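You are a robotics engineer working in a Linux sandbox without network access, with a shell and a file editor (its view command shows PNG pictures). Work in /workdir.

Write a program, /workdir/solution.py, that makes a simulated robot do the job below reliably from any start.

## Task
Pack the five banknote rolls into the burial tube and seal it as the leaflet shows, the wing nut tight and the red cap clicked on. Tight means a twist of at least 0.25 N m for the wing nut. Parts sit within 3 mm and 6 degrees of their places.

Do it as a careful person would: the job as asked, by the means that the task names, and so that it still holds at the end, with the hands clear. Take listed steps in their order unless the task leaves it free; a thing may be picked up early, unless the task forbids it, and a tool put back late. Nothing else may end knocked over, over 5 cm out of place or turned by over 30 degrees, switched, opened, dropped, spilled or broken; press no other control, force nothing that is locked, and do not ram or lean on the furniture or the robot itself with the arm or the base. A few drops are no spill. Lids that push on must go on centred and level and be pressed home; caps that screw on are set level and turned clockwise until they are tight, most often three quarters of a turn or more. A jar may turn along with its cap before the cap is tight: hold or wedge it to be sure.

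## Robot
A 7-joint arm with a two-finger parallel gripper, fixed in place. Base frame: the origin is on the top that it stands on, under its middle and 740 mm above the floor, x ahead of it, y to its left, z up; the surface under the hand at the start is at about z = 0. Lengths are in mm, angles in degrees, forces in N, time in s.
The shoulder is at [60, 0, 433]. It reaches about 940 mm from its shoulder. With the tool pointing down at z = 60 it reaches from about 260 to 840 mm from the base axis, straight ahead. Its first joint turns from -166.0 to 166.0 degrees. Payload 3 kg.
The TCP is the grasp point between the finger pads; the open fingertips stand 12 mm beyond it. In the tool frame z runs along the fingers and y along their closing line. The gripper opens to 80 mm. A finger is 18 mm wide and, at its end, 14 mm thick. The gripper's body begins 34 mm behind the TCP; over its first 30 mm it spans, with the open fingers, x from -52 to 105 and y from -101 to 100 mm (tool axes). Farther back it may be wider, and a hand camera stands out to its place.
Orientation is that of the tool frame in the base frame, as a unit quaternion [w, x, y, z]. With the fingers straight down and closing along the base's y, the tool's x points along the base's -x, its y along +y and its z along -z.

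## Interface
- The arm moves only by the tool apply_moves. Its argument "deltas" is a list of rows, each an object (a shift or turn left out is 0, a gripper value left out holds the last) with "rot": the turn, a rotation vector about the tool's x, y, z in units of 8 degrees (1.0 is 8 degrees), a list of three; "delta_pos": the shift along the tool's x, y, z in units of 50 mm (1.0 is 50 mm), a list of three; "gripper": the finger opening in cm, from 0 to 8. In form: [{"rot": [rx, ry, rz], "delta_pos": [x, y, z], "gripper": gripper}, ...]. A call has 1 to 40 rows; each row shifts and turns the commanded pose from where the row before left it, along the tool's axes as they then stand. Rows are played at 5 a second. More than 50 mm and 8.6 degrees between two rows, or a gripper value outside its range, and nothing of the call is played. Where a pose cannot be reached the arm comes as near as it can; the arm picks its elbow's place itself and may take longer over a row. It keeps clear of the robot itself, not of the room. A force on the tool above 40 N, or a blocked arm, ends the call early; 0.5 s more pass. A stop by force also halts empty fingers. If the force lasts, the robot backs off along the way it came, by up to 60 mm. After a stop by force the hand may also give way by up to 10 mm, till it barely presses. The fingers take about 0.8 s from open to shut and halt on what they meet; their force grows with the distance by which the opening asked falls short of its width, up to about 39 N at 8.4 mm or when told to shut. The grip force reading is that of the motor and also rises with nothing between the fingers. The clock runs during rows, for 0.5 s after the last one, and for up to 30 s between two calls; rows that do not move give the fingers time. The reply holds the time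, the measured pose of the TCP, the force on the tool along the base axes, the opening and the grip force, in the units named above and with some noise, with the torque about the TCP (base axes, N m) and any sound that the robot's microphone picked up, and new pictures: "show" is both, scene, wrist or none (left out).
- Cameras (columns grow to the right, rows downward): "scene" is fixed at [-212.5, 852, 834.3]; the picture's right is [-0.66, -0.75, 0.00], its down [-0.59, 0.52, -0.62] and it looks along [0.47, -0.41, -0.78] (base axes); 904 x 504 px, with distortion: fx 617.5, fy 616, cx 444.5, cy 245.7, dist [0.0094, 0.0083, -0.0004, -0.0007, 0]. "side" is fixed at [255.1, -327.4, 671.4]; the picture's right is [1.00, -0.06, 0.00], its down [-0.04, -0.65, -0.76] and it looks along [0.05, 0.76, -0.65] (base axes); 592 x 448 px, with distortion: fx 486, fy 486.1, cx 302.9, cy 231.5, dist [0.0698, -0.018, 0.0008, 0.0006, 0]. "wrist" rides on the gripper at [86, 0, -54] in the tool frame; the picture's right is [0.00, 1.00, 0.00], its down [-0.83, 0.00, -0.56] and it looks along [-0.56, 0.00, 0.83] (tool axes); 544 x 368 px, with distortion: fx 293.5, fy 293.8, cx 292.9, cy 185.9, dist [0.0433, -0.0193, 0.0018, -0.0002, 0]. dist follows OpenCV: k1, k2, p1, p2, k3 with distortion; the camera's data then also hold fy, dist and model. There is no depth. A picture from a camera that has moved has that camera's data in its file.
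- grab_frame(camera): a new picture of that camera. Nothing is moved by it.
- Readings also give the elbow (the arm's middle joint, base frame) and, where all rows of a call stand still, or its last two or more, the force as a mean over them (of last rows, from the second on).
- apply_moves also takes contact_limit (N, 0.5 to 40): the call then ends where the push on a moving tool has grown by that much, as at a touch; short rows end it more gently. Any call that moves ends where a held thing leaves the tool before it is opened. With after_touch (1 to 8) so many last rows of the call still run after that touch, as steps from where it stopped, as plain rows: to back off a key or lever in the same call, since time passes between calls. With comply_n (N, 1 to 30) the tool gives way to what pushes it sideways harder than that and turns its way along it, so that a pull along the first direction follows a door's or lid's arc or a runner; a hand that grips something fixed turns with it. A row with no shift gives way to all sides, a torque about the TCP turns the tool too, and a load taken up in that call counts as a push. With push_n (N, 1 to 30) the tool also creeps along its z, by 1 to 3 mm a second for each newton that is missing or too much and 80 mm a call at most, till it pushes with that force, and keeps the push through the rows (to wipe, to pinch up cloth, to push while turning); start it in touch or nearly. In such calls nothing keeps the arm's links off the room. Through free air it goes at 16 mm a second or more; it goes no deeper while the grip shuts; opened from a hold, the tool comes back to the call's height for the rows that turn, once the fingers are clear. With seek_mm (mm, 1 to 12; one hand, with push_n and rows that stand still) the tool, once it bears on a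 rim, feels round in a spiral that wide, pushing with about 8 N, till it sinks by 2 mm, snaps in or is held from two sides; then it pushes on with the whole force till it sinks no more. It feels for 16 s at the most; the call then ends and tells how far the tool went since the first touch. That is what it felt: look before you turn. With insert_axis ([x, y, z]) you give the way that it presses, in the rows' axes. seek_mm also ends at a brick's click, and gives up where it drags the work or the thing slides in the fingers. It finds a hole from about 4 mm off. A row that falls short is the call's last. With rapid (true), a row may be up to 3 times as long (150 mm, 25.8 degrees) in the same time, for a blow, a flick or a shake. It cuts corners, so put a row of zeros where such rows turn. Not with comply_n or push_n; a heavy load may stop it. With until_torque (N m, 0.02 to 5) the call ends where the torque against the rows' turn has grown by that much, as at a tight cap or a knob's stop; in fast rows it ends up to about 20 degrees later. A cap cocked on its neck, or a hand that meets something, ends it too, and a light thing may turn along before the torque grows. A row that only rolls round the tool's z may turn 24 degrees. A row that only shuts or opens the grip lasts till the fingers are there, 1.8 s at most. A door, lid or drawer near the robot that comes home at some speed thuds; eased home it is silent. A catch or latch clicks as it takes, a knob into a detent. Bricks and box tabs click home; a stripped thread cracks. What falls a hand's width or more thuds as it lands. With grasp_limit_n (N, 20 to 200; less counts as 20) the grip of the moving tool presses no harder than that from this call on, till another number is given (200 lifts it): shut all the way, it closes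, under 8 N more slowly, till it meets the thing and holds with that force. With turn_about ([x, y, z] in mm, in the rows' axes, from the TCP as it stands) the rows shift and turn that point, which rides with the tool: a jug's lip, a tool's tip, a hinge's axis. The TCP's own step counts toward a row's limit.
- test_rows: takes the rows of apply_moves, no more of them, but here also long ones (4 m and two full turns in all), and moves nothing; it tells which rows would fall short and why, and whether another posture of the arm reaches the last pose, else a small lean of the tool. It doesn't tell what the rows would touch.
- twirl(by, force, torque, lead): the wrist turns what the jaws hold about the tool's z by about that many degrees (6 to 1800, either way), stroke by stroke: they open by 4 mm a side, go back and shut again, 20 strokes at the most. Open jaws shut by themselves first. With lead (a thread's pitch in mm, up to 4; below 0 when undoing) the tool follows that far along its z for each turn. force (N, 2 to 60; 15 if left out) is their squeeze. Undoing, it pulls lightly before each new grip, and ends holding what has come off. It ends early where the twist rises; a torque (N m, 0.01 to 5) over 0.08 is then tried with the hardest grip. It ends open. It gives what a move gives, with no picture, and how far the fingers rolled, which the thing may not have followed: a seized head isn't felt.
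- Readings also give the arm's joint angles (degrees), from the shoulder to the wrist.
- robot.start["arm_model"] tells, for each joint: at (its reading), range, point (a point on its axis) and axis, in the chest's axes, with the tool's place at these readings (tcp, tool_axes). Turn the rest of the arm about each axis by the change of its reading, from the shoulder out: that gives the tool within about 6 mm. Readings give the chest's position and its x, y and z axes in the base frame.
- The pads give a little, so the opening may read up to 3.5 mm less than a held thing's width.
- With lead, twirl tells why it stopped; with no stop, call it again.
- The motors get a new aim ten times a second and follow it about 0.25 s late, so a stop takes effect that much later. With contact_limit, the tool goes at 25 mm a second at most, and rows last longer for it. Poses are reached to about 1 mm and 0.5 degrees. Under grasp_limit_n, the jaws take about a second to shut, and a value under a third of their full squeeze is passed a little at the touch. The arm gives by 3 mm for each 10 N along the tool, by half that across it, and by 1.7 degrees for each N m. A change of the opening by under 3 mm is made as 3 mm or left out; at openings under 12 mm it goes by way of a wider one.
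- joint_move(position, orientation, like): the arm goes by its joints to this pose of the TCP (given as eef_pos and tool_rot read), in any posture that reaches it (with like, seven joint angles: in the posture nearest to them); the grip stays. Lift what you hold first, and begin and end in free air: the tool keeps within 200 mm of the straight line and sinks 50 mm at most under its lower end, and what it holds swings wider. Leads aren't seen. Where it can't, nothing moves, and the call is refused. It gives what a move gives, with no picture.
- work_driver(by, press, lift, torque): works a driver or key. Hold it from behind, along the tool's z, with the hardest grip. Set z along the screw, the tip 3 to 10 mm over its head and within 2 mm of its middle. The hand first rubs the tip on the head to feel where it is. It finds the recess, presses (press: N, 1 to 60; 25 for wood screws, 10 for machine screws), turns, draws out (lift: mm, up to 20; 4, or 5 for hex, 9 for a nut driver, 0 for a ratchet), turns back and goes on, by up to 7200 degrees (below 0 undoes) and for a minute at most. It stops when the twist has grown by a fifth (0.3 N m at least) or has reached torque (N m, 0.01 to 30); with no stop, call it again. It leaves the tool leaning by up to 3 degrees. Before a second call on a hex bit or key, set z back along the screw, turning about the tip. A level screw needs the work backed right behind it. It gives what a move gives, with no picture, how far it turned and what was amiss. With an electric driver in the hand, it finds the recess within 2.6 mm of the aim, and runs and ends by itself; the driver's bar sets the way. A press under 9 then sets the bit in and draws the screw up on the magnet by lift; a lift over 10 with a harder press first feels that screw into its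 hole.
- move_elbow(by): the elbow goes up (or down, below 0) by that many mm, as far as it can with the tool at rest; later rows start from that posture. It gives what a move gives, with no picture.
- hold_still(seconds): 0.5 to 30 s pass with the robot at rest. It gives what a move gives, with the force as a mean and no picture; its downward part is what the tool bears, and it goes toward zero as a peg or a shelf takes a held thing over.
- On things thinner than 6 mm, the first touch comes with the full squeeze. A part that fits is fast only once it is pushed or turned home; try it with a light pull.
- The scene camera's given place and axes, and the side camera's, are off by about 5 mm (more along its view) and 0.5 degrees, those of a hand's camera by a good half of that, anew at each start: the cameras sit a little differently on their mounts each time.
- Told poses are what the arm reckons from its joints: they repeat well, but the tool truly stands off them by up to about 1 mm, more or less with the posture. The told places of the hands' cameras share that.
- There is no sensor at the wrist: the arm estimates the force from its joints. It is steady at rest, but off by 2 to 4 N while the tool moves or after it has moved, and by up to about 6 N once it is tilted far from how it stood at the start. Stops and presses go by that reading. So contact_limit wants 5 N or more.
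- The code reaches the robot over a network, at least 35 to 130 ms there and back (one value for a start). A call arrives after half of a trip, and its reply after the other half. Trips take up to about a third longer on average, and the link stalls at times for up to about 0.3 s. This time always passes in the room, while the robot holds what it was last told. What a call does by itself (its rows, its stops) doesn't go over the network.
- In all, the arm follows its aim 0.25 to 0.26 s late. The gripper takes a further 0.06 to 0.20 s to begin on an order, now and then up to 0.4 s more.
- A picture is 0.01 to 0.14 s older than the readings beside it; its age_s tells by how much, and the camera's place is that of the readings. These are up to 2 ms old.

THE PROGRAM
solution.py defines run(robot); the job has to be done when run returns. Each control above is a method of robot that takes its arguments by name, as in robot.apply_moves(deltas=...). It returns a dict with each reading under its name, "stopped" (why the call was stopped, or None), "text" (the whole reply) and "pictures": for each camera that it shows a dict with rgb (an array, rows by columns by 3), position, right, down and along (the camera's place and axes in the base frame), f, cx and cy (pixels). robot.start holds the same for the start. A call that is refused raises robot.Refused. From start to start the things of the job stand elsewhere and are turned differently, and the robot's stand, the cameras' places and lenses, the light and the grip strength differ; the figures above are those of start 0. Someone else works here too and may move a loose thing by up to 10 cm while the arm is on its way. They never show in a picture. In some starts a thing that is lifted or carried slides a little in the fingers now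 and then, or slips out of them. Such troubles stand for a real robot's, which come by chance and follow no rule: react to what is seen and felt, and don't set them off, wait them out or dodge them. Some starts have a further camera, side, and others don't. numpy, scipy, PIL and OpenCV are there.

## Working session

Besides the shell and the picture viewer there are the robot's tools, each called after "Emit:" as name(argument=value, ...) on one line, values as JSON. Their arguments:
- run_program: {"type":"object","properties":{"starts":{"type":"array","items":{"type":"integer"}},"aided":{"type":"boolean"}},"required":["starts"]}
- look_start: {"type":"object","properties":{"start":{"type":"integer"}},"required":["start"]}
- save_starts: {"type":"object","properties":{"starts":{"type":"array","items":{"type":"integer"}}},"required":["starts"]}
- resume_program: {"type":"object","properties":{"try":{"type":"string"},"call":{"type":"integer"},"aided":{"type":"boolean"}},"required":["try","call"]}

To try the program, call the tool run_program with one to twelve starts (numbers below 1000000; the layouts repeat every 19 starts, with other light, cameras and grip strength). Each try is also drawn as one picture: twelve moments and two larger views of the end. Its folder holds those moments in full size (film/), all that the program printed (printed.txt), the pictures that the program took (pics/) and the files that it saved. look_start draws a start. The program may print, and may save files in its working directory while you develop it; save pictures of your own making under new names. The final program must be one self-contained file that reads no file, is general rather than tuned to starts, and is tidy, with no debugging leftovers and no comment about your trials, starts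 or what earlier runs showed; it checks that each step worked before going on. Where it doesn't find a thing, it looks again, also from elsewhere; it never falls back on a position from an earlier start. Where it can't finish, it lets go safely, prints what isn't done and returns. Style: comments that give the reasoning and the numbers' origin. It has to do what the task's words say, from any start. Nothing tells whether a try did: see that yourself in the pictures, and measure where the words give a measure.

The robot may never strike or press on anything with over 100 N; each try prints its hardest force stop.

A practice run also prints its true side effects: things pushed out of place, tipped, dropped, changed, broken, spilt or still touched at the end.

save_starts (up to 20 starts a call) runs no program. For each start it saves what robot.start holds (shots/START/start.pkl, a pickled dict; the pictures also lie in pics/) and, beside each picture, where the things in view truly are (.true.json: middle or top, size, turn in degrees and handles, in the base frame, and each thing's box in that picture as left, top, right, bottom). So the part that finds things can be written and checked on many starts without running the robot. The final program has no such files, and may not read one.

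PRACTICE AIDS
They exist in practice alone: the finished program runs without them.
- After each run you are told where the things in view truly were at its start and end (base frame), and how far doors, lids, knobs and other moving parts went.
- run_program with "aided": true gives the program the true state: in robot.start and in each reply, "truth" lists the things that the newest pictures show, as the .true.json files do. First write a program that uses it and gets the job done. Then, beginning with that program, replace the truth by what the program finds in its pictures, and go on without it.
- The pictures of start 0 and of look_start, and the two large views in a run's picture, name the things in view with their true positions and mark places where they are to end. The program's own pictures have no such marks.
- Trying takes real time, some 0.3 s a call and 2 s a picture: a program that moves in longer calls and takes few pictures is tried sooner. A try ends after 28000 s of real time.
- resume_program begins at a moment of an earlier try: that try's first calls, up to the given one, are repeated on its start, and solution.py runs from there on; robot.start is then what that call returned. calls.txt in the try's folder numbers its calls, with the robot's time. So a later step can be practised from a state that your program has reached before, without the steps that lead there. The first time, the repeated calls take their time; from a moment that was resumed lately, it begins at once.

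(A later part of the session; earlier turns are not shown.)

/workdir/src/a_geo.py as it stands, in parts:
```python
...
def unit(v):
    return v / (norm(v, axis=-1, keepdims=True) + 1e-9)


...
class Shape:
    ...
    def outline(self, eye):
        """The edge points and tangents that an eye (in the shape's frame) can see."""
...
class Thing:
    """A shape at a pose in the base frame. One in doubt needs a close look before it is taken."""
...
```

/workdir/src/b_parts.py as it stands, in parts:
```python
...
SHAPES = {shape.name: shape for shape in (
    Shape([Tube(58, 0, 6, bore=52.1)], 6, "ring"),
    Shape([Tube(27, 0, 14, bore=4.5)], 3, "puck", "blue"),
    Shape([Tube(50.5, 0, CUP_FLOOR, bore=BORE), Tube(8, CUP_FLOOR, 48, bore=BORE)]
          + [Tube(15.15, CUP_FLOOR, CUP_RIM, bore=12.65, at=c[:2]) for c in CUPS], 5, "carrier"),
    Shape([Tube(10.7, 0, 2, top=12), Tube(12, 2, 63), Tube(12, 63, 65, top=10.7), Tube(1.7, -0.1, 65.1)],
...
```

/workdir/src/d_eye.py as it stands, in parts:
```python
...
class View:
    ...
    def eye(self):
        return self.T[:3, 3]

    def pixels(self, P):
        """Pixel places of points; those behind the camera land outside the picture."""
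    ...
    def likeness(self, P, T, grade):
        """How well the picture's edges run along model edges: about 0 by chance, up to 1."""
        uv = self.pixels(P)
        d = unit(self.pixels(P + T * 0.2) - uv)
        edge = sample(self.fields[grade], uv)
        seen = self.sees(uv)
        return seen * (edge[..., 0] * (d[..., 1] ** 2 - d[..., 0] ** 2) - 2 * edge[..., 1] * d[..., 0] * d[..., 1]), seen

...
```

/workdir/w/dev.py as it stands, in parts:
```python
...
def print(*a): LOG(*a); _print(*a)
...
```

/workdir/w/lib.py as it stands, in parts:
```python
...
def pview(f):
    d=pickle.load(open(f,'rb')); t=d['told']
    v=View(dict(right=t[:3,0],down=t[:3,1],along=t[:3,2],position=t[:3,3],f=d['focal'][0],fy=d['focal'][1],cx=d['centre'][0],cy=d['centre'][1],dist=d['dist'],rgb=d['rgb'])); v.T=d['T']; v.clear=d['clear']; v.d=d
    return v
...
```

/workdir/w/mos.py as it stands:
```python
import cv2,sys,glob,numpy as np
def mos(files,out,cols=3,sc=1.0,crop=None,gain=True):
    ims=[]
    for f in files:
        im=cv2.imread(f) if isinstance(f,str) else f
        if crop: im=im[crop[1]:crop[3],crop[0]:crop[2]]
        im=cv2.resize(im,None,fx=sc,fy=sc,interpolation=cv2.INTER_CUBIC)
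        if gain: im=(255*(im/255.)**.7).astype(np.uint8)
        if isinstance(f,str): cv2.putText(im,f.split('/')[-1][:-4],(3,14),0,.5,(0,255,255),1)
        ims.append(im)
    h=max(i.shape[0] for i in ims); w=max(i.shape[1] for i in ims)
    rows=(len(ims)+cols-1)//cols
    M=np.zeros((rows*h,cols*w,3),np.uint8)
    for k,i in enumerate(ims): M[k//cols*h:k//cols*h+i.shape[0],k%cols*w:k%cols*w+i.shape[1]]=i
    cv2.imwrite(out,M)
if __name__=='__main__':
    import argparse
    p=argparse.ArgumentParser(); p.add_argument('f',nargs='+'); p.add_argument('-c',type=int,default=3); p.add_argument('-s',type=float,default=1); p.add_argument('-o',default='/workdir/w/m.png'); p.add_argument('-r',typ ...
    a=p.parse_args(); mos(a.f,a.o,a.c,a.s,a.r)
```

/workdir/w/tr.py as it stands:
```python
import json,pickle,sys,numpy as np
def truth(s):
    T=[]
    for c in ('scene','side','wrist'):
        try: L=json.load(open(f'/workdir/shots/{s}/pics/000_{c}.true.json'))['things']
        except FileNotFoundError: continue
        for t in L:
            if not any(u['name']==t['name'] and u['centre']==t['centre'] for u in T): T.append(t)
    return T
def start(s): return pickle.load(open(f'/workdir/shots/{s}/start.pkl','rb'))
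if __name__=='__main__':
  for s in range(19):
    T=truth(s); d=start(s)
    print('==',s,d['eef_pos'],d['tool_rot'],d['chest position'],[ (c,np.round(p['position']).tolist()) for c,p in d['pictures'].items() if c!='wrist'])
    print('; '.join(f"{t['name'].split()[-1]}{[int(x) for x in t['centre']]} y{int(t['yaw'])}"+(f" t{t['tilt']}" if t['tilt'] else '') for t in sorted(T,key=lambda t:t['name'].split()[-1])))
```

```bash
cd /workdir; tail -45 runs/016_start9/log.txt | cut -c1-200; echo; grep -n "== washer" -A45 runs/016_start12/log.txt | cut -c1-200
```

```text
   #405 STOP apply_moves: stopped in row 7: the force on the tool changed by as much as was asked; the commanded pose now lies on the row's line, as far along as the tool got
#405 809s touched p[348.2  -0.2 220.4] w0.0 g30.6 F[-1.3  0.9  2.2] off[ 0.1 -0.3  5.5] 
   #406 STOP apply_moves: stopped in row 10: the force on the tool changed by as much as was asked; the commanded pose now lies on the row's line, as far along as the tool got
#406 811s pressed p[348.7  -0.4 220.4] w0.0 g31.1 F[-1.4  0.2  3.5] text=stopped in row 10: the force on the tool changed by as much as was asked; the commanded pose now lies on the row's line, as far
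#406 811s cap p[348.7  -0.4 220.4] w0.0 g31.1 F[-1.4  0.2  3.5] off[ 0.6 -0.5  5.5] clicked=False
#408 814s stack None d[0.5 0.7 0.6] r[ 0.1 -0.   0.1] 
#408 814s placed cap d[0.7 0.  0.4] r[ 0.1 -0.2  0.1] merit=0.22 sights=1.0 free=0.53 dz=5.52 tilt=0.72
The cap is not yet as it should be.
#410 816s stack None d[0.5 0.6 0.7] r[ 0.  -0.   0.1] 
   #413 STOP apply_moves: stopped in row 7: the force on the tool changed by as much as was asked; the commanded pose now lies on the row's line, as far along as the tool got
#413 823s touched p[348.4  -0.  220.3] w0.0 g0.0 F[-1.1  0.4  2.9] off[ 0.  -0.1  5.5] 
   #414 STOP apply_moves: stopped in row 11: the force on the tool changed by as much as was asked; the commanded pose now lies on the row's line, as far along as the tool got
#414 826s pressed p[348.8  -0.2 220.3] w0.0 g0.0 F[-0.7  0.5  5. ] text=stopped in row 11: the force on the tool changed by as much as was asked; the commanded pose now lies on the row's line, as far 
#414 826s cap p[348.8  -0.2 220.3] w0.0 g0.0 F[-0.7  0.5  5. ] off[ 0.4 -0.3  5.5] clicked=False
#416 829s stack None d[0.7 0.4 0.4] r[0.  0.  0.1] 
#416 829s placed cap d[0.4 0.5 0.4] r[ 0.1 -0.1  0.1] merit=0.21 sights=1.0 free=0.53 dz=5.57 tilt=0.46
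The cap is not yet as it should be.
#418 831s stack None d[0.6 0.5 0.6] r[ 0. -0.  0.] 
   #421 STOP apply_moves: stopped in row 7: the force on the tool changed by as much as was asked; the commanded pose now lies on the row's line, as far along as the tool got
#421 838s touched p[348.1  -0.4 220.5] w0.0 g0.0 F[-1.1  1.1  2.7] off[-0.4 -0.4  5.7] 
   #422 STOP apply_moves: stopped in row 12: the force on the tool changed by as much as was asked; the commanded pose now lies on the row's line, as far along as the tool got
#422 841s pressed p[348.6  -0.5 220.4] w0.0 g0.0 F[-0.9  1.3  6.5] text=stopped in row 12: the force on the tool changed by as much as was asked; the commanded pose now lies on the row's line, as far 
#422 841s cap p[348.6  -0.5 220.4] w0.0 g0.0 F[-0.9  1.3  6.5] off[ 0.1 -0.5  5.6] clicked=False
#424 844s stack None d[0.6 0.6 0.6] r[ 0. -0.  0.] 
#424 844s placed cap d[0.6 0.2 0.5] r[ 0.1 -0.2  0.1] merit=0.22 sights=1.0 free=0.53 dz=5.83 tilt=0.54
The cap is not yet as it should be.
#426 846s stack None d[0.5 0.6 0.5] r[ 0.1 -0.   0. ] 
   #429 STOP apply_moves: stopped in row 7: the force on the tool changed by as much as was asked; the commanded pose now lies on the row's line, as far along as the tool got
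#429 853s touched p[347.9  -0.5 220.4] w0.0 g28.2 F[-1.3  0.7  1.9] off[-0.5 -0.6  5.8] 
   #430 STOP apply_moves: stopped in row 11: the force on the tool changed by as much as was asked; the commanded pose now lies on the row's line, as far along as the tool got
#430 856s pressed p[348.3  -0.5 220.4] w0.0 g27.8 F[0.3 2.3 3.2] text=stopped in row 11: the force on the tool changed by as much as was asked; the commanded pose now lies on the row's line, as far al
#430 856s cap p[348.3  -0.5 220.4] w0.0 g27.8 F[0.3 2.3 3.2] off[-0.1 -0.6  5.8] clicked=False
#432 859s stack None d[0.5 0.4 0.4] r[ 0. -0.  0.] 
#432 859s placed cap d[ 1.  -0.8  0.2] r[-0.2 -0.2  0. ] merit=0.23 sights=1.0 free=0.53 dz=5.5 tilt=0.6
The cap is not yet as it should be.
#434 861s stack None d[0.7 0.5 0.8] r[0. 0. 0.] 
   #437 STOP apply_moves: stopped in row 7: the force on the tool changed by as much as was asked; the commanded pose now lies on the row's line, as far along as the tool got
#437 868s touched p[348.2  -0.4 220.6] w0.3 g0.1 F[-1.7  1.2  1. ] off[-0.4 -0.4  5.7] 
   #438 STOP apply_moves: stopped in row 12: the force on the tool changed by as much as was asked; the commanded pose now lies on the row's line, as far along as the tool got
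#438 870s pressed p[349.1  -0.5 220.6] w0.3 g0.1 F[-1.8  1.5  5.2] text=stopped in row 12: the force on the tool changed by as much as was asked; the commanded pose now lies on the row's line, as far 
#438 870s cap p[349.1  -0.5 220.6] w0.3 g0.1 F[-1.8  1.5  5.2] off[ 0.5 -0.5  5.7] clicked=False
#440 873s stack None d[0.4 0.3 0.6] r[0. 0. 0.] 
#440 873s placed cap d[0.3 0.2 0.7] r[ 0.2 -0.1  0.1] merit=0.21 sights=1.0 free=0.53 dz=5.3 tilt=0.72
The cap is not yet as it should be.
Stopped: seven attempts with the cap failed. Not done: click the cap home.

182:== washer at call 239
183-#241 476s examined nut d[0.3 0.2 0.6] r[2.  8.8 4.3] merit=0.38
184-#243 481s examined nut d[-0.7 -1.8 -0.9] r[-26.   19.8  -3.9] merit=0.34
185-#243 481s plan nut p[ 401.5 -318.5  147.4] w79.8 g0.0 F[ 1.  -0.1  0.3] take=17.37 leave=16.71 lean=31 w=17.98
186-#245 488s relocated nut d[-0.1  0.4 -0.7] r[5.9 1.9 5.4] merit=0.51 sights=1.0
187-#247 490s relocated nut d[-0.   0.   0.2] r[-0.9 -0.4 -0. ] merit=0.31 sights=1.0
188-#250 495s gripped p[ 391.5 -353.    21.2] w18.0 g38.0 F[-0.2  0.6  3.3] off[-0.4 -0.2 -0.2] 
189-#253 500s in hand nut d[ 3.8 -0.4 -1.2] r[ 1.4  3.6 -2.7] merit=0.23
190-#253 500s stack None d[-0.4  0.2 -0.4] r[-0.  -0.1 -0. ] 
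191-#255 503s in hand nut d[ 2.6 -0.7 -4.5] r[-2.6  3.3  1.1] merit=0.23
192-#255 503s stack None d[-0.2  0.5 -0. ] r[-0.1 -0.1  0.1] 
193-   #257 STOP apply_moves: stopped in row 7: the force on the tool changed by as much as was asked; the commanded pose now lies on the row's line, as far along as the tool got
194-#257 506s lowered p[343.7   0.2 207.1] w18.0 g38.1 F[ 0.2 -0.9  2.2] off[-0.5 -0.4 15.5] lift=0.0
195-   #258 STOP apply_moves: stopped in row 2: it sank and bears again, or is held from two sides; the commanded pose is now the measured one
196-#258 515s felt p[340.9   4.2 199.4] w17.1 g38.1 F[0.4 0.4 2.1] off[-3.3  3.6  7.8] text=stopped in row 2: it sank and bears again, or is held from two sides; the commanded pose is now the measured
197-   #259 STOP apply_moves: stopped in row 3: the force on the tool changed by as much as was asked; the commanded pose now lies on the row's line, as far along as the tool got
198-#259 516s lowered p[340.8   4.2 199.3] w17.1 g38.0 F[0.1 0.7 2.7] off[-0.1  0.   7.7] lift=0.0
199-   #260 STOP apply_moves: stopped in row 2: it sank and bears again, or is held from two sides; the commanded pose is now the measured one
200-#260 522s felt p[341.2   1.  179.9] w17.1 g38.1 F[ 1.  -0.5  3.1] off[  0.3  -3.2 -11.7] text=stopped in row 2: it sank and bears again, or is held from two sides; the commanded pose is now the me
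201-#261 524s lowered p[340.7   1.1 188.9] w17.1 g38.3 F[ 0.2 -0.6 -0.3] off[-0.5  0.1 -2.7] lift=0.0
202-#264 528s stack None d[0.8 1.1 0.5] r[-0.3  0.3  0.2] 
203-#264 528s placed nut d[1.1 1.9 0.4] r[-0.1  0.3  2.7] merit=0.14 sights=0.91 free=0.14 dz=24.89 tilt=0.64
204-#266 532s stack None d[0.9 0.3 0.9] r[-0.2  0.3 -0.1] 
205-#266 532s placed nut d[0.7 0.5 0.8] r[-0.1  0.1  1.4] merit=0.03 sights=0.91 free=0.06 dz=52.28 tilt=8.63
206-#268 534s stack None d[0.3 0.4 0.7] r[-0.2  0.2  0.1] 
207-#268 534s placed nut d[0.7 0.1 0.6] r[-0.2  0.2  0.9] merit=0.07 sights=0.92 free=0.08 dz=1.85 tilt=5.95
208-The nut is not yet as it should be.
209-#270 537s examined nut d[ 114.7    0.9 -169.2] r[ -0.8 -25.7 -76.9] merit=0.26
210-#275 549s examined nut d[ 112.   -94.3 -162.6] r[ 28.   -4.2 -70. ] merit=0.26
211-#289 586s examined nut d[0. 0. 0.] r[0. 0. 0.] merit=0.29
212-#291 590s examined nut d[0. 0. 0.] r[0. 0. 0.] merit=0.26
213-#293 598s examined nut d[0. 0. 0.] r[0. 0. 0.] merit=0.3
214-#295 603s examined nut d[0. 0. 0.] r[0. 0. 0.] merit=0.24
215-#299 616s examined nut d[0. 0. 0.] r[0. 0. 0.] merit=0.25
216-#302 624s examined nut d[0. 0. 0.] r[0. 0. 0.] merit=0.23
217-#314 658s examined nut d[0. 0. 0.] r[0. 0. 0.] merit=0.26
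218-#317 664s examined nut d[0. 0. 0.] r[0. 0. 0.] merit=0.21
219-#319 669s examined nut d[0. 0. 0.] r[0. 0. 0.] merit=0.28
220-#321 675s examined nut d[0. 0. 0.] r[0. 0. 0.] merit=0.19
221-#323 682s examined nut d[0. 0. 0.] r[0. 0. 0.] merit=0.29
222-#325 686s examined nut d[0. 0. 0.] r[0. 0. 0.] merit=0.18
223-#340 723s examined nut d[0. 0. 0.] r[0. 0. 0.] merit=0.33
224-#343 731s examined nut d[0. 0. 0.] r[0. 0. 0.] merit=0.26
225-#347 742s examined nut d[0. 0. 0.] r[0. 0. 0.] merit=0.32
226-#349 748s examined nut d[0. 0. 0.] r[0. 0. 0.] merit=0.22
227-#351 754s examined nut d[0. 0. 0.] r[0. 0. 0.] merit=0.31
```

View /workdir/runs/016_start9/film.png

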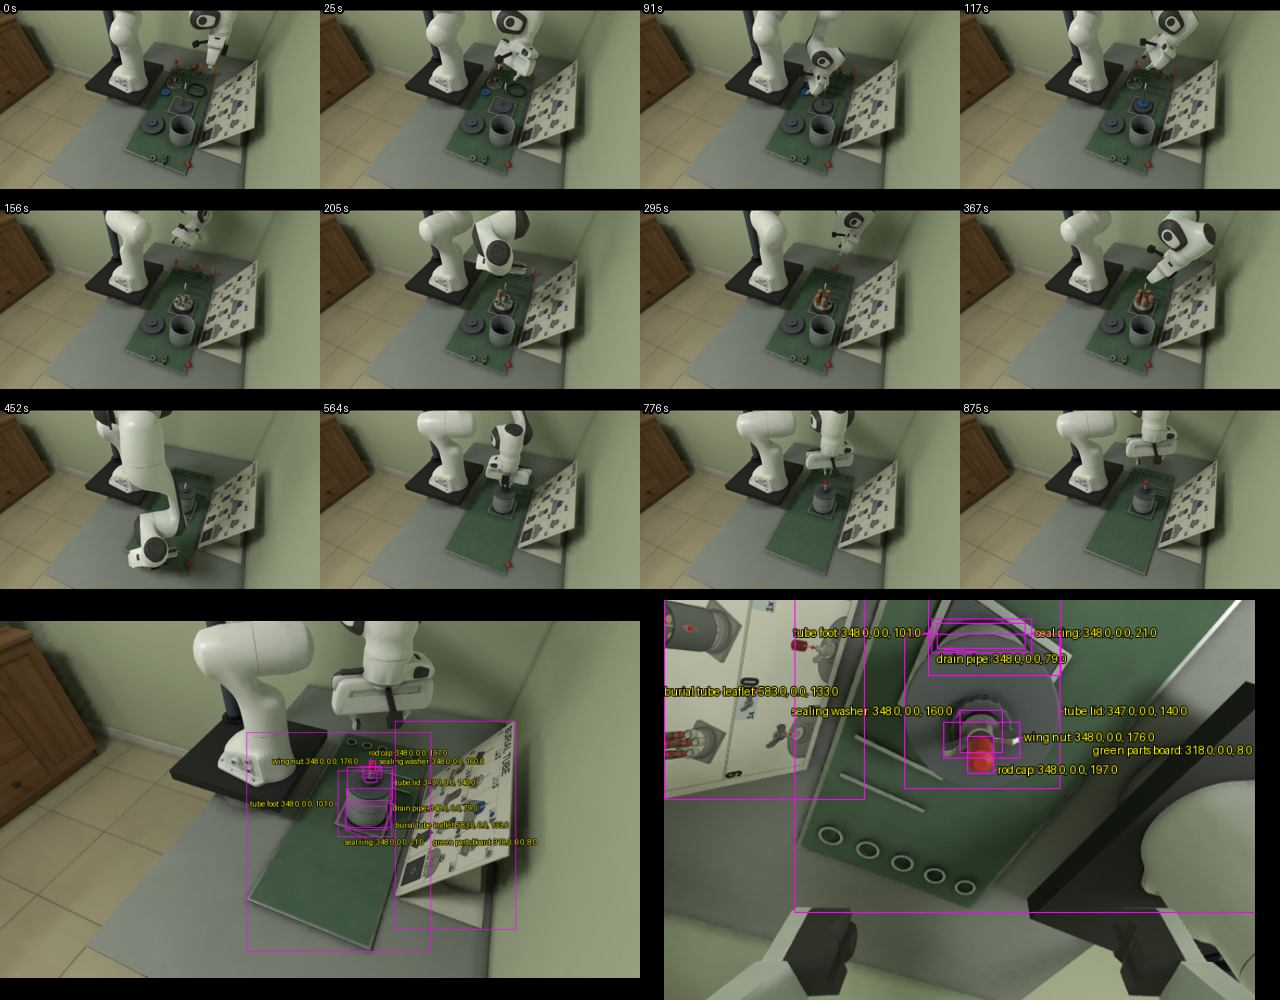

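```bash
cd /workdir && grep -n "== washer" -A52 runs/016_start9/log.txt | grep -v "stack None" | cut -c1-190; echo;  grep -n "== washer" -A62 runs/016_start4/log.txt | grep -v "stack None" | cut -c1-190; for s in 12 9 4; do ls -l --time-style=full-iso runs/016_start$s/state*.pkl runs/016_start$s/film.png | awk '{print $7,$9}' | sed -n '1p;2p;$p'; done; sed -n '385,392p' runs/016_start9/calls.txt | cut -c1-250
```

```text
190:== washer at call 242
191-#244 472s examined nut d[0.1 0.2 0. ] r[-0.  -0.  -0.4] merit=0.38
192-#247 478s examined nut d[-0.4 -0.1  0. ] r[-0.  -0.  -0.9] merit=0.36
193-#247 478s plan nut p[ 380.7 -300.4  147.2] w79.8 g0.0 F[-0.4  1.5  0.3] take=17.17 leave=12.49 lean=30 w=49.0
194-#250 494s relocated nut d[0.4 0.7 0. ] r[-0.  0. -0.] merit=0.38 sights=1.0
195-#252 496s relocated nut d[-0.  -0.3  0. ] r[ 0.  -0.   0.1] merit=0.41 sights=1.0
196-#255 501s gripped p[ 367.7 -327.6   28. ] w48.3 g40.1 F[-2.1  0.2  1.1] off[-0.3 -0.   0.3] 
197-#258 506s in hand nut d[-0.9  0.5  1.1] r[-0.2 -1.1  0.3] merit=0.47
199-#260 508s in hand nut d[0.1 0.  0.1] r[ 0.  -0.2  0.1] merit=0.43
201-   #262 STOP apply_moves: stopped in row 9: the force on the tool changed by as much as was asked; the commanded pose now lies on the row's line, as far along as the tool got
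202-#262 512s lowered p[350.7  -1.4 192.3] w48.3 g40.0 F[-1.4  2.1  0.7] off[-0.2 -0.   1.7] lift=0.0
204-#265 516s placed nut d[ 0.3 -0.2  0.6] r[-0.1 -0.  -0.2] merit=0.42 sights=0.9 free=0.32 dz=4.96 tilt=4.88
205-== nut at call 265
207-#267 521s nut nut d[ 0.2 -0.1  7.2] r[-0.2 -0.2 75. ] merit=0.27
208-   #331 STOP apply_moves: stopped in row 9: the torque grew by the amount asked; the commanded pose is now the measured one
209-#341 700s pulled p[348.4   0.2 179. ] w18.2 g39.9 F[ 3.1  1.4 -1. ] twists=[0.48, 0.4, 0.46, 0.11, 0.3, 0.29, 0.49, 0.52, 0.21, 0.88]
211-#344 704s nut nut d[ 0.1 -0.2  0.7] r[-0.1  0.  41.4] merit=0.28
212-== nut at call 344
213-#348 710s examined cap d[ 1.3  0.7 -0. ] r[-1.7  2.2  0.1] merit=0.44
214-#348 710s ends cap d[0. 0. 0.] r[0. 0. 0.] clear=0.0
215-#350 713s examined cap d[ 1.2  0.5 -0. ] r[-2.1  2.7 -0.9] merit=0.49
216-#350 713s ends cap d[0. 0. 0.] r[0. 0. 0.] clear=0.14
217-#350 713s restage p[ 446.3 -284.6  147.4] w80.1 g0.0 F[-0.1  0.6  0.8] place=[ 307.4 -322.    15.4] lean=90 w=15.0
218-#352 717s relocated cap d[-1.3  1.7  0. ] r[ 0.  -0.  -0.4] merit=0.42 sights=1.0
219-#354 719s relocated cap d[ 0.1 -0.   0. ] r[-0.  0. -0.] merit=0.44 sights=1.0
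220-#357 723s gripped p[ 467.1 -304.8   22.2] w14.3 g21.7 F[-1.4  0.4  0.5] off[-0.2  0.   0. ] 
221-#360 728s in hand cap d[-0.  -0.2  0. ] r[0.9 0.  0. ] merit=0.47
222-   #362 STOP apply_moves: stopped in row 6: the force on the tool changed by as much as was asked; the commanded pose now lies on the row's line, as far along as the tool got
223-#362 732s lowered p[ 307.9 -310.6   22. ] w14.3 g21.6 F[-0.8  1.1  2. ] off[ 0.4  0.2 -0.2] lift=0.0
224-#364 734s plan cap p[ 306.5 -309.9  149.2] w23.4 g0.1 F[-0.2 -0.7 -1.7] take=42.37 leave=30.15 lean=-43 w=15.0
225-#367 742s relocated cap d[-0.1  1.1  0. ] r[-0.  -0.  -0.5] merit=0.66 sights=1.0
226-#369 744s relocated cap d[0.3 0.2 0. ] r[-0.  -0.   0.5] merit=0.66 sights=1.0
227-#372 749s gripped p[ 307.8 -302.2   23.4] w14.3 g22.4 F[ 0.1  1.  -0.8] off[ 0.2  0.5 -1. ] 
228-#376 758s in hand cap d[-0.4  0.1  0.1] r[-0.5  1.9 -0. ] merit=0.62
230-#378 760s in hand cap d[-0.3  0.   0.2] r[ 0.  -0.1 -0. ] merit=0.61
232-   #380 STOP apply_moves: stopped in row 7: the force on the tool changed by as much as was asked; the commanded pose now lies on the row's line, as far along as the tool got
233-#380 763s lowered p[356.3   2.5 204.8] w14.3 g22.7 F[-2.1  1.8  1.2] off[-0.7 -0.5  7. ] lift=0.0
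235-#383 767s placed cap d[-0.8 -0.1 -0.1] r[-0.2  0.1  0.2] merit=0.06 sights=1.0 free=0.43 dz=7.64 tilt=4.07
236-== cap at call 383
238-   #389 STOP apply_moves: stopped in row 7: the force on the tool changed by as much as was asked; the commanded pose now lies on the row's line, as far along as the tool got
239-#389 779s touched p[348.6  -0.5 221.8] w0.0 g0.1 F[-1.6  0.1  1.8] off[ 0.6 -0.5  7.1] 
240-   #390 SOUND ['heard: snap']
241-   #390 STOP apply_moves: stopped in row 10: the force on the tool changed by as much as was asked; the commanded pose now lies on the row's line, as far along as the tool got
242-#390 782s pressed p[348.5  -0.4 220.4] w0.0 g0.1 F[-1.4  0.7  4.7] text=stopped in row 10: the force on the tool changed by as much as was asked; the commanded pose now lies on the row's

197:== washer at call 264
198-#267 501s examined nut d[ 1.3 -2.  -0. ] r[-9.8  0.9  1.9] merit=0.37
199-#269 505s examined nut d[ 0.5 -0.2 -0. ] r[ 0.3 -0.  -0.3] merit=0.38
200-Trouble with the nut: the hand finds no way to take the nut.
201-#273 522s examined nut d[-0.2 -1.1  0. ] r[-3.2  0.3  1.2] merit=0.43
202-#275 526s examined nut d[-0.2 -0.9  0. ] r[-1.7  0.2  0.9] merit=0.41
203-#275 526s plan nut p[ 493.4 -299.4  147.6] w79.9 g0.0 F[-0.6 -0.5 -0.6] take=39.49 leave=22.59 lean=-75 w=47.42
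204-#277 533s relocated nut d[0.4 0.6 0. ] r[0.  0.  0.5] merit=0.35 sights=1.0
205-#279 535s relocated nut d[0.1 0.  0. ] r[-0.   0.  -0.6] merit=0.34 sights=1.0
206-#282 539s gripped p[ 498.6 -330.4   14.6] w47.5 g20.4 F[-0.4 -1.1  0.1] off[ 0.3 -0.1 -0.2] 
207-#286 547s in hand nut d[ 0.3 -0.4  0. ] r[0.4 0.5 1.5] merit=0.43
209-#288 550s in hand nut d[-0.2 -0.1 -0.3] r[ 0.2 -0.2  0.6] merit=0.41
211-   #290 STOP apply_moves: stopped in row 9: the force on the tool changed by as much as was asked; the commanded pose now lies on the row's line, as far along as the tool got
212-#290 553s lowered p[351.6  -4.  186.7] w47.2 g19.3 F[-2.2  0.7 -1.9] off[-0.8  0.4  0.1] lift=0.0
214-#293 557s placed nut d[ 0.   0.4 -0.5] r[ 0.9 -0.3 -0. ] merit=0.13 sights=1.0 free=0.36 dz=1.89 tilt=1.77
215-== nut at call 293
217-#295 561s nut nut d[-0.2 -0.3  8.2] r[ 0.1  0.1 63.4] merit=0.29
218-   #359 STOP apply_moves: stopped in row 18: the torque grew by the amount asked; the commanded pose is now the measured one
219-#363 735s pulled p[348.2   0.3 179.4] w18.8 g21.5 F[-1.5 -1.1  2.9] twists=[0.73, 0.79, 1.05, 1.08]
221-#366 738s nut nut d[-0.2 -0.3 -0. ] r[-0.   0.   0.9] merit=0.28
222-== nut at call 366
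223-#369 745s examined cap d[-0.1  1.5  0. ] r[  -9.5    0.3 -178.9] merit=0.46
224-#369 745s ends cap d[0. 0. 0.] r[0. 0. 0.] clear=0.0
225-#371 748s examined cap d[-0.2 -0.6  0. ] r[-0.1 -4.7  0.5] merit=0.53
226-#371 748s ends cap d[0. 0. 0.] r[0. 0. 0.] clear=0.04
227-#373 750s examined cap d[-0.2 -0.6 -0. ] r[-0.3 -8.6  0.7] merit=0.55
228-#373 750s ends cap d[0. 0. 0.] r[0. 0. 0.] clear=0.05
229-#373 750s plan cap p[ 207.9 -356.5  147.8] w79.9 g0.1 F[-0.7 -0.7 -0.8] take=48.95 leave=33.43 lean=-58 w=15.0
230-#375 756s relocated cap d[0.4 2.7 0. ] r[0.  0.  0.6] merit=0.59 sights=1.0
231-#377 758s relocated cap d[-0.1  0.1  0. ] r[ 0.   0.  -0.3] merit=0.6 sights=1.0
232-#380 762s gripped p[ 209.1 -379.3   17.5] w14.2 g21.8 F[-1.  -1.7 -0.5] off[-0.4 -0.3  0.5] 
233-#384 770s in hand cap d[-2.4 -0.1  1.3] r[ 0.  -1.3 -0. ] merit=0.48
235-#386 773s in hand cap d[-0.1  0.   0. ] r[ 0.2 -0.1 -0. ] merit=0.53
237-   #388 STOP apply_moves: stopped in row 4: the force on the tool changed by as much as was asked; the commanded pose now lies on the row's line, as far along as the tool got
238-#388 775s lowered p[359.8   0.5 209.7] w14.2 g21.2 F[-1.  -1.3 -1.9] off[-0.9 -0.  15.1] lift=0.0
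239-   #389 STOP apply_moves: stopped in row 2: it sank and bears again, or is held from two sides; the commanded pose is now the measured one
240-#389 778s felt p[359.3   0.4 203.2] w14.2 g20.9 F[-2.5  0.1  2.4] off[-1.4 -0.1  8.6] text=stopped in row 2: it sank and bears again, or is held from two sides; the commanded pose is now
241-   #390 SOUND ['heard: snap']
242-   #390 STOP apply_moves: stopped in row 3: the force on the tool changed by as much as was asked; the commanded pose now lies on the row's line, as far along as the tool got
243-#390 780s lowered p[359.2   0.3 201.5] w14.2 g21.1 F[-2.2  0.3 -4.1] off[-0.1 -0.1  6.9] lift=0.0
245-#393 783s placed cap d[-1.  -0.1  0.5] r[-0.1 -0.1 -0. ] merit=0.06 sights=0.98 free=0.52 dz=6.08 tilt=3.57
246-== cap at call 393
248-   #399 STOP apply_moves: stopped in row 7: the force on the tool changed by as much as was asked; the commanded pose now lies on the row's line, as far along as the tool got
249-#399 793s touched p[349.2   0.6 220.4] w0.0 g17.0 F[-0.9 -0.1  0.5] off[ 0.3 -0.2  5.9] 
250-   #400 STOP apply_moves: stopped in row 10: the force on the tool changed by as much as was asked; the commanded pose now lies on the row's line, as far along as the tool got
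251-#400 796s pressed p[349.3   0.4 220.4] w0.0 g16.4 F[-0.9 -1.1  2.1] text=stopped in row 10: the force on the tool changed by as much as was asked; the commanded pose now lies on the row'
252-#400 796s cap p[349.3   0.4 220.4] w0.0 g16.4 F[-0.9 -1.1  2.1] off[ 0.4 -0.4  5.9] clicked=False
254-#402 799s placed cap d[-0.1  0.4  0.8] r[-0.1  0.   0.1] merit=0.2 sights=1.0 free=0.51 dz=5.12 tilt=0.56
255-The cap is not yet as it should be.
257-   #407 STOP apply_moves: stopped in row 7: the force on the tool changed by as much as was asked; the commanded pose now lies on the row's line, as far along as the tool got
258-#407 805s touched p[348.6   0.6 220.3] w0.0 g15.5 F[-1.7 -0.5 -1.1] off[ 0.  -0.2  5.6] 
259-   #408 STOP apply_moves: stopped in row 12: the force on the tool changed by as much as was asked; the commanded pose now lies on the row's line, as far along as the tool got
00:00:00.000000000 runs/016_start12/film.png
07:14:02.170970643 runs/016_start12/state033.pkl
07:27:47.111755083 runs/016_start12/state239.pkl
00:00:00.000000000 runs/016_start9/film.png
07:14:03.423646849 runs/016_start9/state033.pkl
07:45:51.975576580 runs/016_start9/state383.pkl
00:00:00.000000000 runs/016_start4/film.png
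07:13:55.987217362 runs/016_start4/state033.pkl
07:46:35.659376166 runs/016_start4/state393.pkl
385 771.1 s joint_move
386 772.0 s apply_moves
387 775.8 s apply_moves
388 777.0 s apply_moves
389 779.1 s apply_moves
390 781.6 s apply_moves
391 783.0 s apply_moves
392 784.6 s apply_moves
```

```bash
cd /workdir && python3 w/mos.py runs/016_start12/v24[1357]_*.png runs/016_start12/v25[35]_inh*.png runs/016_start12/v26[468]_pla*.png runs/016_start12/v2{70,89,93}_*.png -c 6; python3 - <<'E'
import sys; sys.path.insert(0,'/workdir/w')
import tr
for s in range(19):
    print(s,[(t['name'].split()[-1],t['centre'],t['yaw'],t['tilt']) for t in tr.truth(s) if any(k in t['name'] for k in ('nut','washer'))])
E
```

```text
0 [('washer', [393.0, 69.0, 13.0], -176.0, 0), ('nut', [322.0, 56.0, 19.0], -107.0, 0)]
1 [('washer', [69.0, -563.0, 13.0], 126.0, 0), ('nut', [-23.0, -498.0, 19.0], 91.0, 0)]
2 [('washer', [443.0, -315.0, 13.0], 73.0, 0), ('nut', [204.0, -411.0, 11.0], 14.0, 0)]
3 [('washer', [290.0, -297.0, 13.0], -118.0, 0), ('nut', [197.0, -329.0, 8.0], 13.0, 126)]
4 [('washer', [387.0, -295.0, 13.0], -113.0, 0), ('nut', [495.0, -330.0, 9.0], 85.0, 90)]
5 [('washer', [-116.0, -397.0, 9.0], 60.0, 18), ('nut', [98.0, -551.0, 19.0], 125.0, 0)]
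6 [('washer', [262.0, -305.0, 11.0], 112.0, 27), ('nut', [441.0, -285.0, 19.0], 178.0, 0)]
7 [('washer', [386.0, 47.0, 11.0], 30.0, 30), ('nut', [450.0, 39.0, 14.0], -110.0, 31)]
8 [('washer', [370.0, 5.0, 13.0], 135.0, 0), ('nut', [442.0, 52.0, 19.0], 3.0, 0)]
9 [('washer', [313.0, -338.0, 13.0], -41.0, 0), ('nut', [366.0, -327.0, 19.0], 89.0, 0)]
10 [('washer', [134.0, -458.0, 13.0], -147.0, 0), ('nut', [-24.0, -297.0, 19.0], 8.0, 0)]
11 [('washer', [207.0, -297.0, 13.0], -179.0, 0), ('nut', [370.0, -327.0, 19.0], 2.0, 0)]
12 [('washer', [413.0, -295.0, 13.0], -90.0, 0), ('nut', [393.0, -349.0, 19.0], -113.0, 0)]
13 [('washer', [375.0, -539.0, 13.0], -90.0, 0), ('nut', [294.0, -528.0, 19.0], 148.0, 0)]
14 [('washer', [267.0, -299.0, 13.0], -157.0, 0), ('nut', [402.0, -248.0, 19.0], 84.0, 0)]
15 [('washer', [447.0, -2.0, 13.0], -109.0, 0), ('nut', [283.0, -26.0, 19.0], 21.0, 0)]
16 [('washer', [197.0, -411.0, 9.0], 156.0, 19), ('nut', [223.0, -356.0, 19.0], 15.0, 0)]
17 [('washer', [426.0, -304.0, 11.0], 13.0, 29), ('nut', [191.0, -290.0, 19.0], 140.0, 0)]
18 [('washer', [420.0, -338.0, 13.0], -51.0, 0), ('nut', [362.0, -331.0, 19.0], 76.0, 0)]
```

View /workdir/w/m.png

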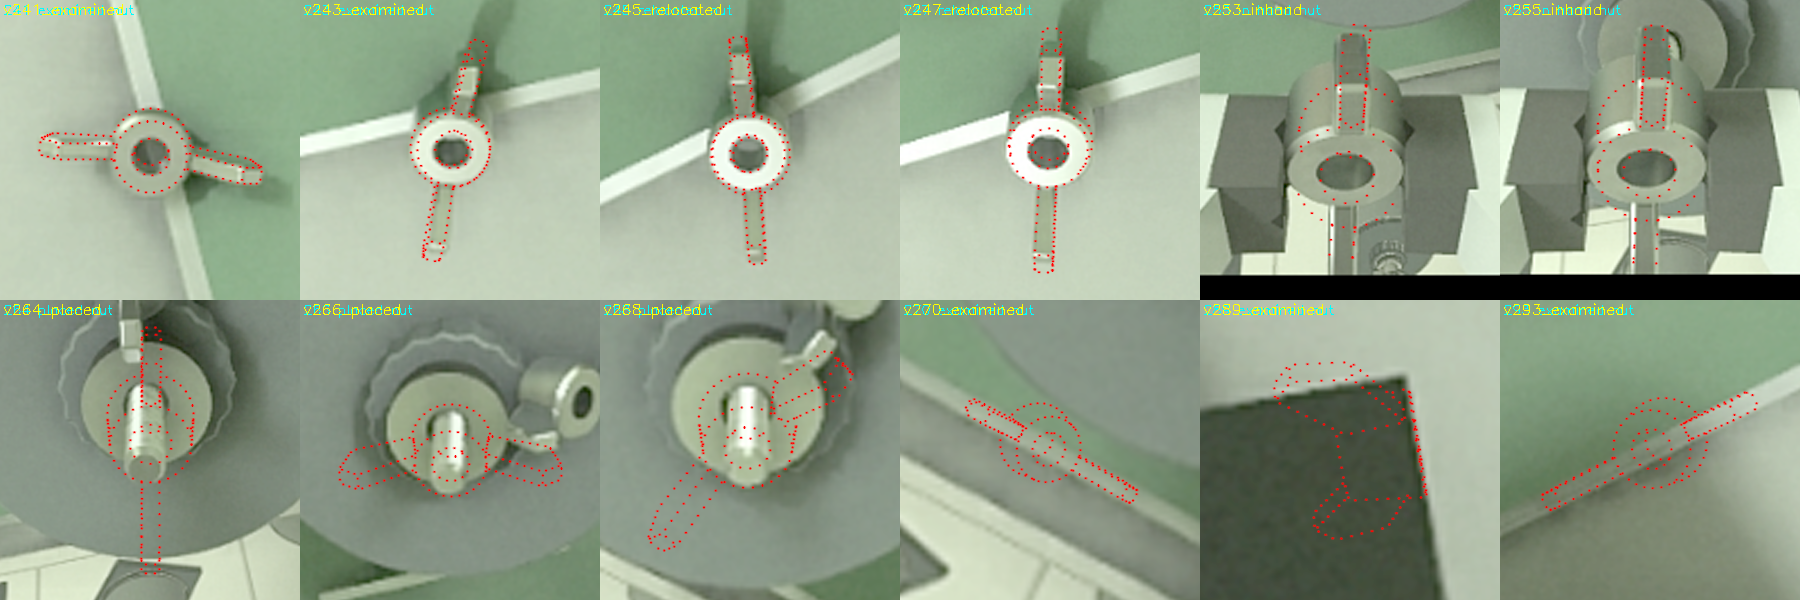

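```bash
cd /workdir && cat > w/t19.py <<'E'
exec(open('/workdir/w/lib.py').read())
def parts(thing,view):
    P,T,share=view.outline(thing,[]); uv=view.pixels(P); d=unit(view.pixels(P+T*.2)-uv); l=view.likeness(P,T,'fine')[0]
    A=(d*l[:,None]).T@d; B=d.T@d+np.eye(2)*1; ev=np.sort(np.linalg.eigvals(np.linalg.solve(B,A)).real)
    return l.mean(),ev[0],ev[1]
from collections import defaultdict
D=defaultdict(list)
for f in sorted(glob.glob('runs/016_*/p[0-9]*.pkl')):
    v=pview(f); n=v.d['name']; what=f.split('_')[-1][:-4]; k=int(f.split('/p')[-1][:3])
    if n is None or what in('ends','cups'): continue
    false='start12' in f and k>=243
    D[n,what,false].append(parts(Thing(SHAPES[n],v.d['found']),v))
for k in sorted(D):
    a=np.array(D[k]); print(k,len(a),'mean',np.percentile(a[:,0],[0,50,100]),'weak',np.percentile(a[:,1],[0,50,100]),'geo',np.percentile(np.sqrt(a[:,1].clip(0)*a[:,2]),[0,50,100]))
E
export OMP_NUM_THREADS=1 OPENBLAS_NUM_THREADS=1; python3 w/t19.py; cat w/t15.py | head -40
```

```text
('cap', 'examined', False) 5 mean [0.49 0.55 0.58] weak [0.41 0.49 0.55] geo [0.52 0.54 0.58]
('cap', 'inhand', False) 5 mean [0.56 0.61 0.72] weak [0.38 0.55 0.6 ] geo [0.49 0.58 0.65]
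('cap', 'placed', False) 16 mean [0.07 0.24 0.31] weak [-0.08  0.01  0.11] geo [0.   0.04 0.23]
('cap', 'relocated', False) 6 mean [0.46 0.66 0.74] weak [0.42 0.62 0.71] geo [0.46 0.66 0.74]
('carrier', 'inhand', False) 6 mean [0.63 0.66 0.69] weak [0.6  0.63 0.66] geo [0.63 0.65 0.68]
('carrier', 'placed', False) 3 mean [0.58 0.6  0.6 ] weak [0.57 0.59 0.59] geo [0.58 0.6  0.6 ]
('carrier', 'relocated', False) 6 mean [0.68 0.7  0.71] weak [0.67 0.69 0.7 ] geo [0.68 0.7  0.71]
('lid', 'inhand', False) 6 mean [0.3  0.37 0.38] weak [0.27 0.32 0.35] geo [0.29 0.36 0.37]
('lid', 'placed', False) 3 mean [0.37 0.38 0.4 ] weak [0.32 0.34 0.35] geo [0.37 0.37 0.39]
('lid', 'relocated', False) 6 mean [0.55 0.59 0.63] weak [0.49 0.55 0.59] geo [0.54 0.58 0.63]
('nut', 'examined', False) 7 mean [0.36 0.41 0.48] weak [0.29 0.38 0.4 ] geo [0.36 0.4  0.45]
('nut', 'examined', True) 73 mean [nan nan nan] weak [-0.33 -0.08  0.39] geo [0.   0.   0.42]
('nut', 'inhand', False) 4 mean [0.47 0.49 0.55] weak [0.42 0.43 0.45] geo [0.46 0.47 0.52]
('nut', 'inhand', True) 2 mean [0.3  0.31 0.32] weak [0.15 0.17 0.18] geo [0.24 0.25 0.26]
('nut', 'nut', False) 4 mean [0.27 0.28 0.32] weak [0.19 0.27 0.29] geo [0.25 0.28 0.31]
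('nut', 'placed', False) 2 mean [0.14 0.29 0.43] weak [0.06 0.22 0.39] geo [0.12 0.27 0.42]
('nut', 'placed', True) 3 mean [0.01 0.06 0.14] weak [-0.06 -0.05  0.03] geo [0.   0.   0.07]
('nut', 'relocated', False) 4 mean [0.37 0.4  0.45] weak [0.36 0.38 0.41] geo [0.37 0.39 0.44]
('nut', 'relocated', True) 4 mean [0.1  0.24 0.57] weak [-0.21  0.13  0.53] geo [0.   0.19 0.57]
('pipe', 'inhand', False) 6 mean [0.51 0.54 0.57] weak [0.44 0.49 0.54] geo [0.48 0.52 0.56]
('pipe', 'placed', False) 3 mean [0.56 0.59 0.6 ] weak [0.54 0.57 0.58] geo [0.55 0.58 0.59]
('pipe', 'relocated', False) 6 mean [0.67 0.72 0.73] weak [0.62 0.68 0.7 ] geo [0.67 0.71 0.72]
('puck', 'inhand', False) 7 mean [0.61 0.63 0.67] weak [0.56 0.59 0.63] geo [0.59 0.61 0.64]
('puck', 'placed', False) 3 mean [0.55 0.56 0.59] weak [0.5  0.52 0.55] geo [0.53 0.54 0.57]
('puck', 'relocated', False) 8 mean [0.67 0.78 0.81] weak [0.65 0.76 0.78] geo [0.66 0.77 0.79]
('ring', 'inhand', False) 6 mean [0.5  0.56 0.63] weak [0.38 0.49 0.57] geo [0.47 0.54 0.61]
('ring', 'placed', False) 3 mean [0.51 0.55 0.58] weak [0.43 0.48 0.52] geo [0.5  0.54 0.57]
('ring', 'relocated', False) 6 mean [0.45 0.47 0.51] weak [0.42 0.44 0.48] geo [0.45 0.47 0.51]
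('roll', 'examined', False) 8 mean [0.42 0.47 0.51] weak [0.28 0.32 0.35] geo [0.4  0.45 0.49]
('roll', 'inhand', False) 33 mean [0.18 0.6  0.73] weak [-0.07  0.55  0.68] geo [0.   0.58 0.7 ]
('roll', 'placed', False) 15 mean [0.44 0.55 0.6 ] weak [0.39 0.52 0.57] geo [0.43 0.54 0.59]
('roll', 'relocated', False) 36 mean [0.5  0.59 0.66] weak [0.46 0.57 0.63] geo [0.49 0.58 0.65]
('washer', 'examined', False) 6 mean [0.56 0.66 0.75] weak [0.52 0.62 0.72] geo [0.55 0.64 0.73]
('washer', 'inhand', False) 6 mean [0.56 0.58 0.66] weak [0.52 0.54 0.64] geo [0.55 0.57 0.65]
('washer', 'placed', False) 3 mean [0.52 0.55 0.56] weak [0.44 0.47 0.47] geo [0.51 0.54 0.54]
('washer', 'relocated', False) 6 mean [0.59 0.68 0.7 ] weak [0.53 0.65 0.67] geo [0.58 0.66 0.68]
exec(open('/workdir/w/lib.py').read())
for r,ns in(('011_start12',(26,45,63,81,98,116,135,158,172,189,206,229)),('011_start11',(26,62,80,97,115,132,160)))[int(sys.argv[1]):][:1]:
  for n in ns:
    v=pview(f'runs/{r}/p{n:03d}_inhand.pkl'); t=Thing(SHAPES[v.d['name']],v.d['thing']); T=v.d['tool']; pad=put(T,Z*PAD); t0=time.time()
    ref,m=pose_in_hand(t,v,T,pad); o=f"{t.name} {m*100:.0f} {(ref.T[:3,3]-t.T[:3,3]).round(1)} t{tilt_of(ref.T):.1f} {time.time()-t0:.1f}s | "
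    for dz,a in((3,0),(7,0),(12,0),(0,5),(0,-10),(4,8)):
        t2=ref.moved(shift(Z*dz)@about(put(T,Z*PAD),turn(T[:3,1]*a))); f2,m2=pose_in_hand(t2,v,T,pad); e=f2.T[:3,3]-ref.T[:3,3]
        o+=f"{m2*100:.0f} e{norm(e[:2]):.1f},{e[2]:.0f}; "
    print(o)/workdir/w/t19.py:5: RuntimeWarning: Mean of empty slice.
  return l.mean(),ev[0],ev[1]
numpy/_core/_methods.py:144: RuntimeWarning: invalid value encountered in scalar divide
  ret = ret.dtype.type(ret / rcount)
```

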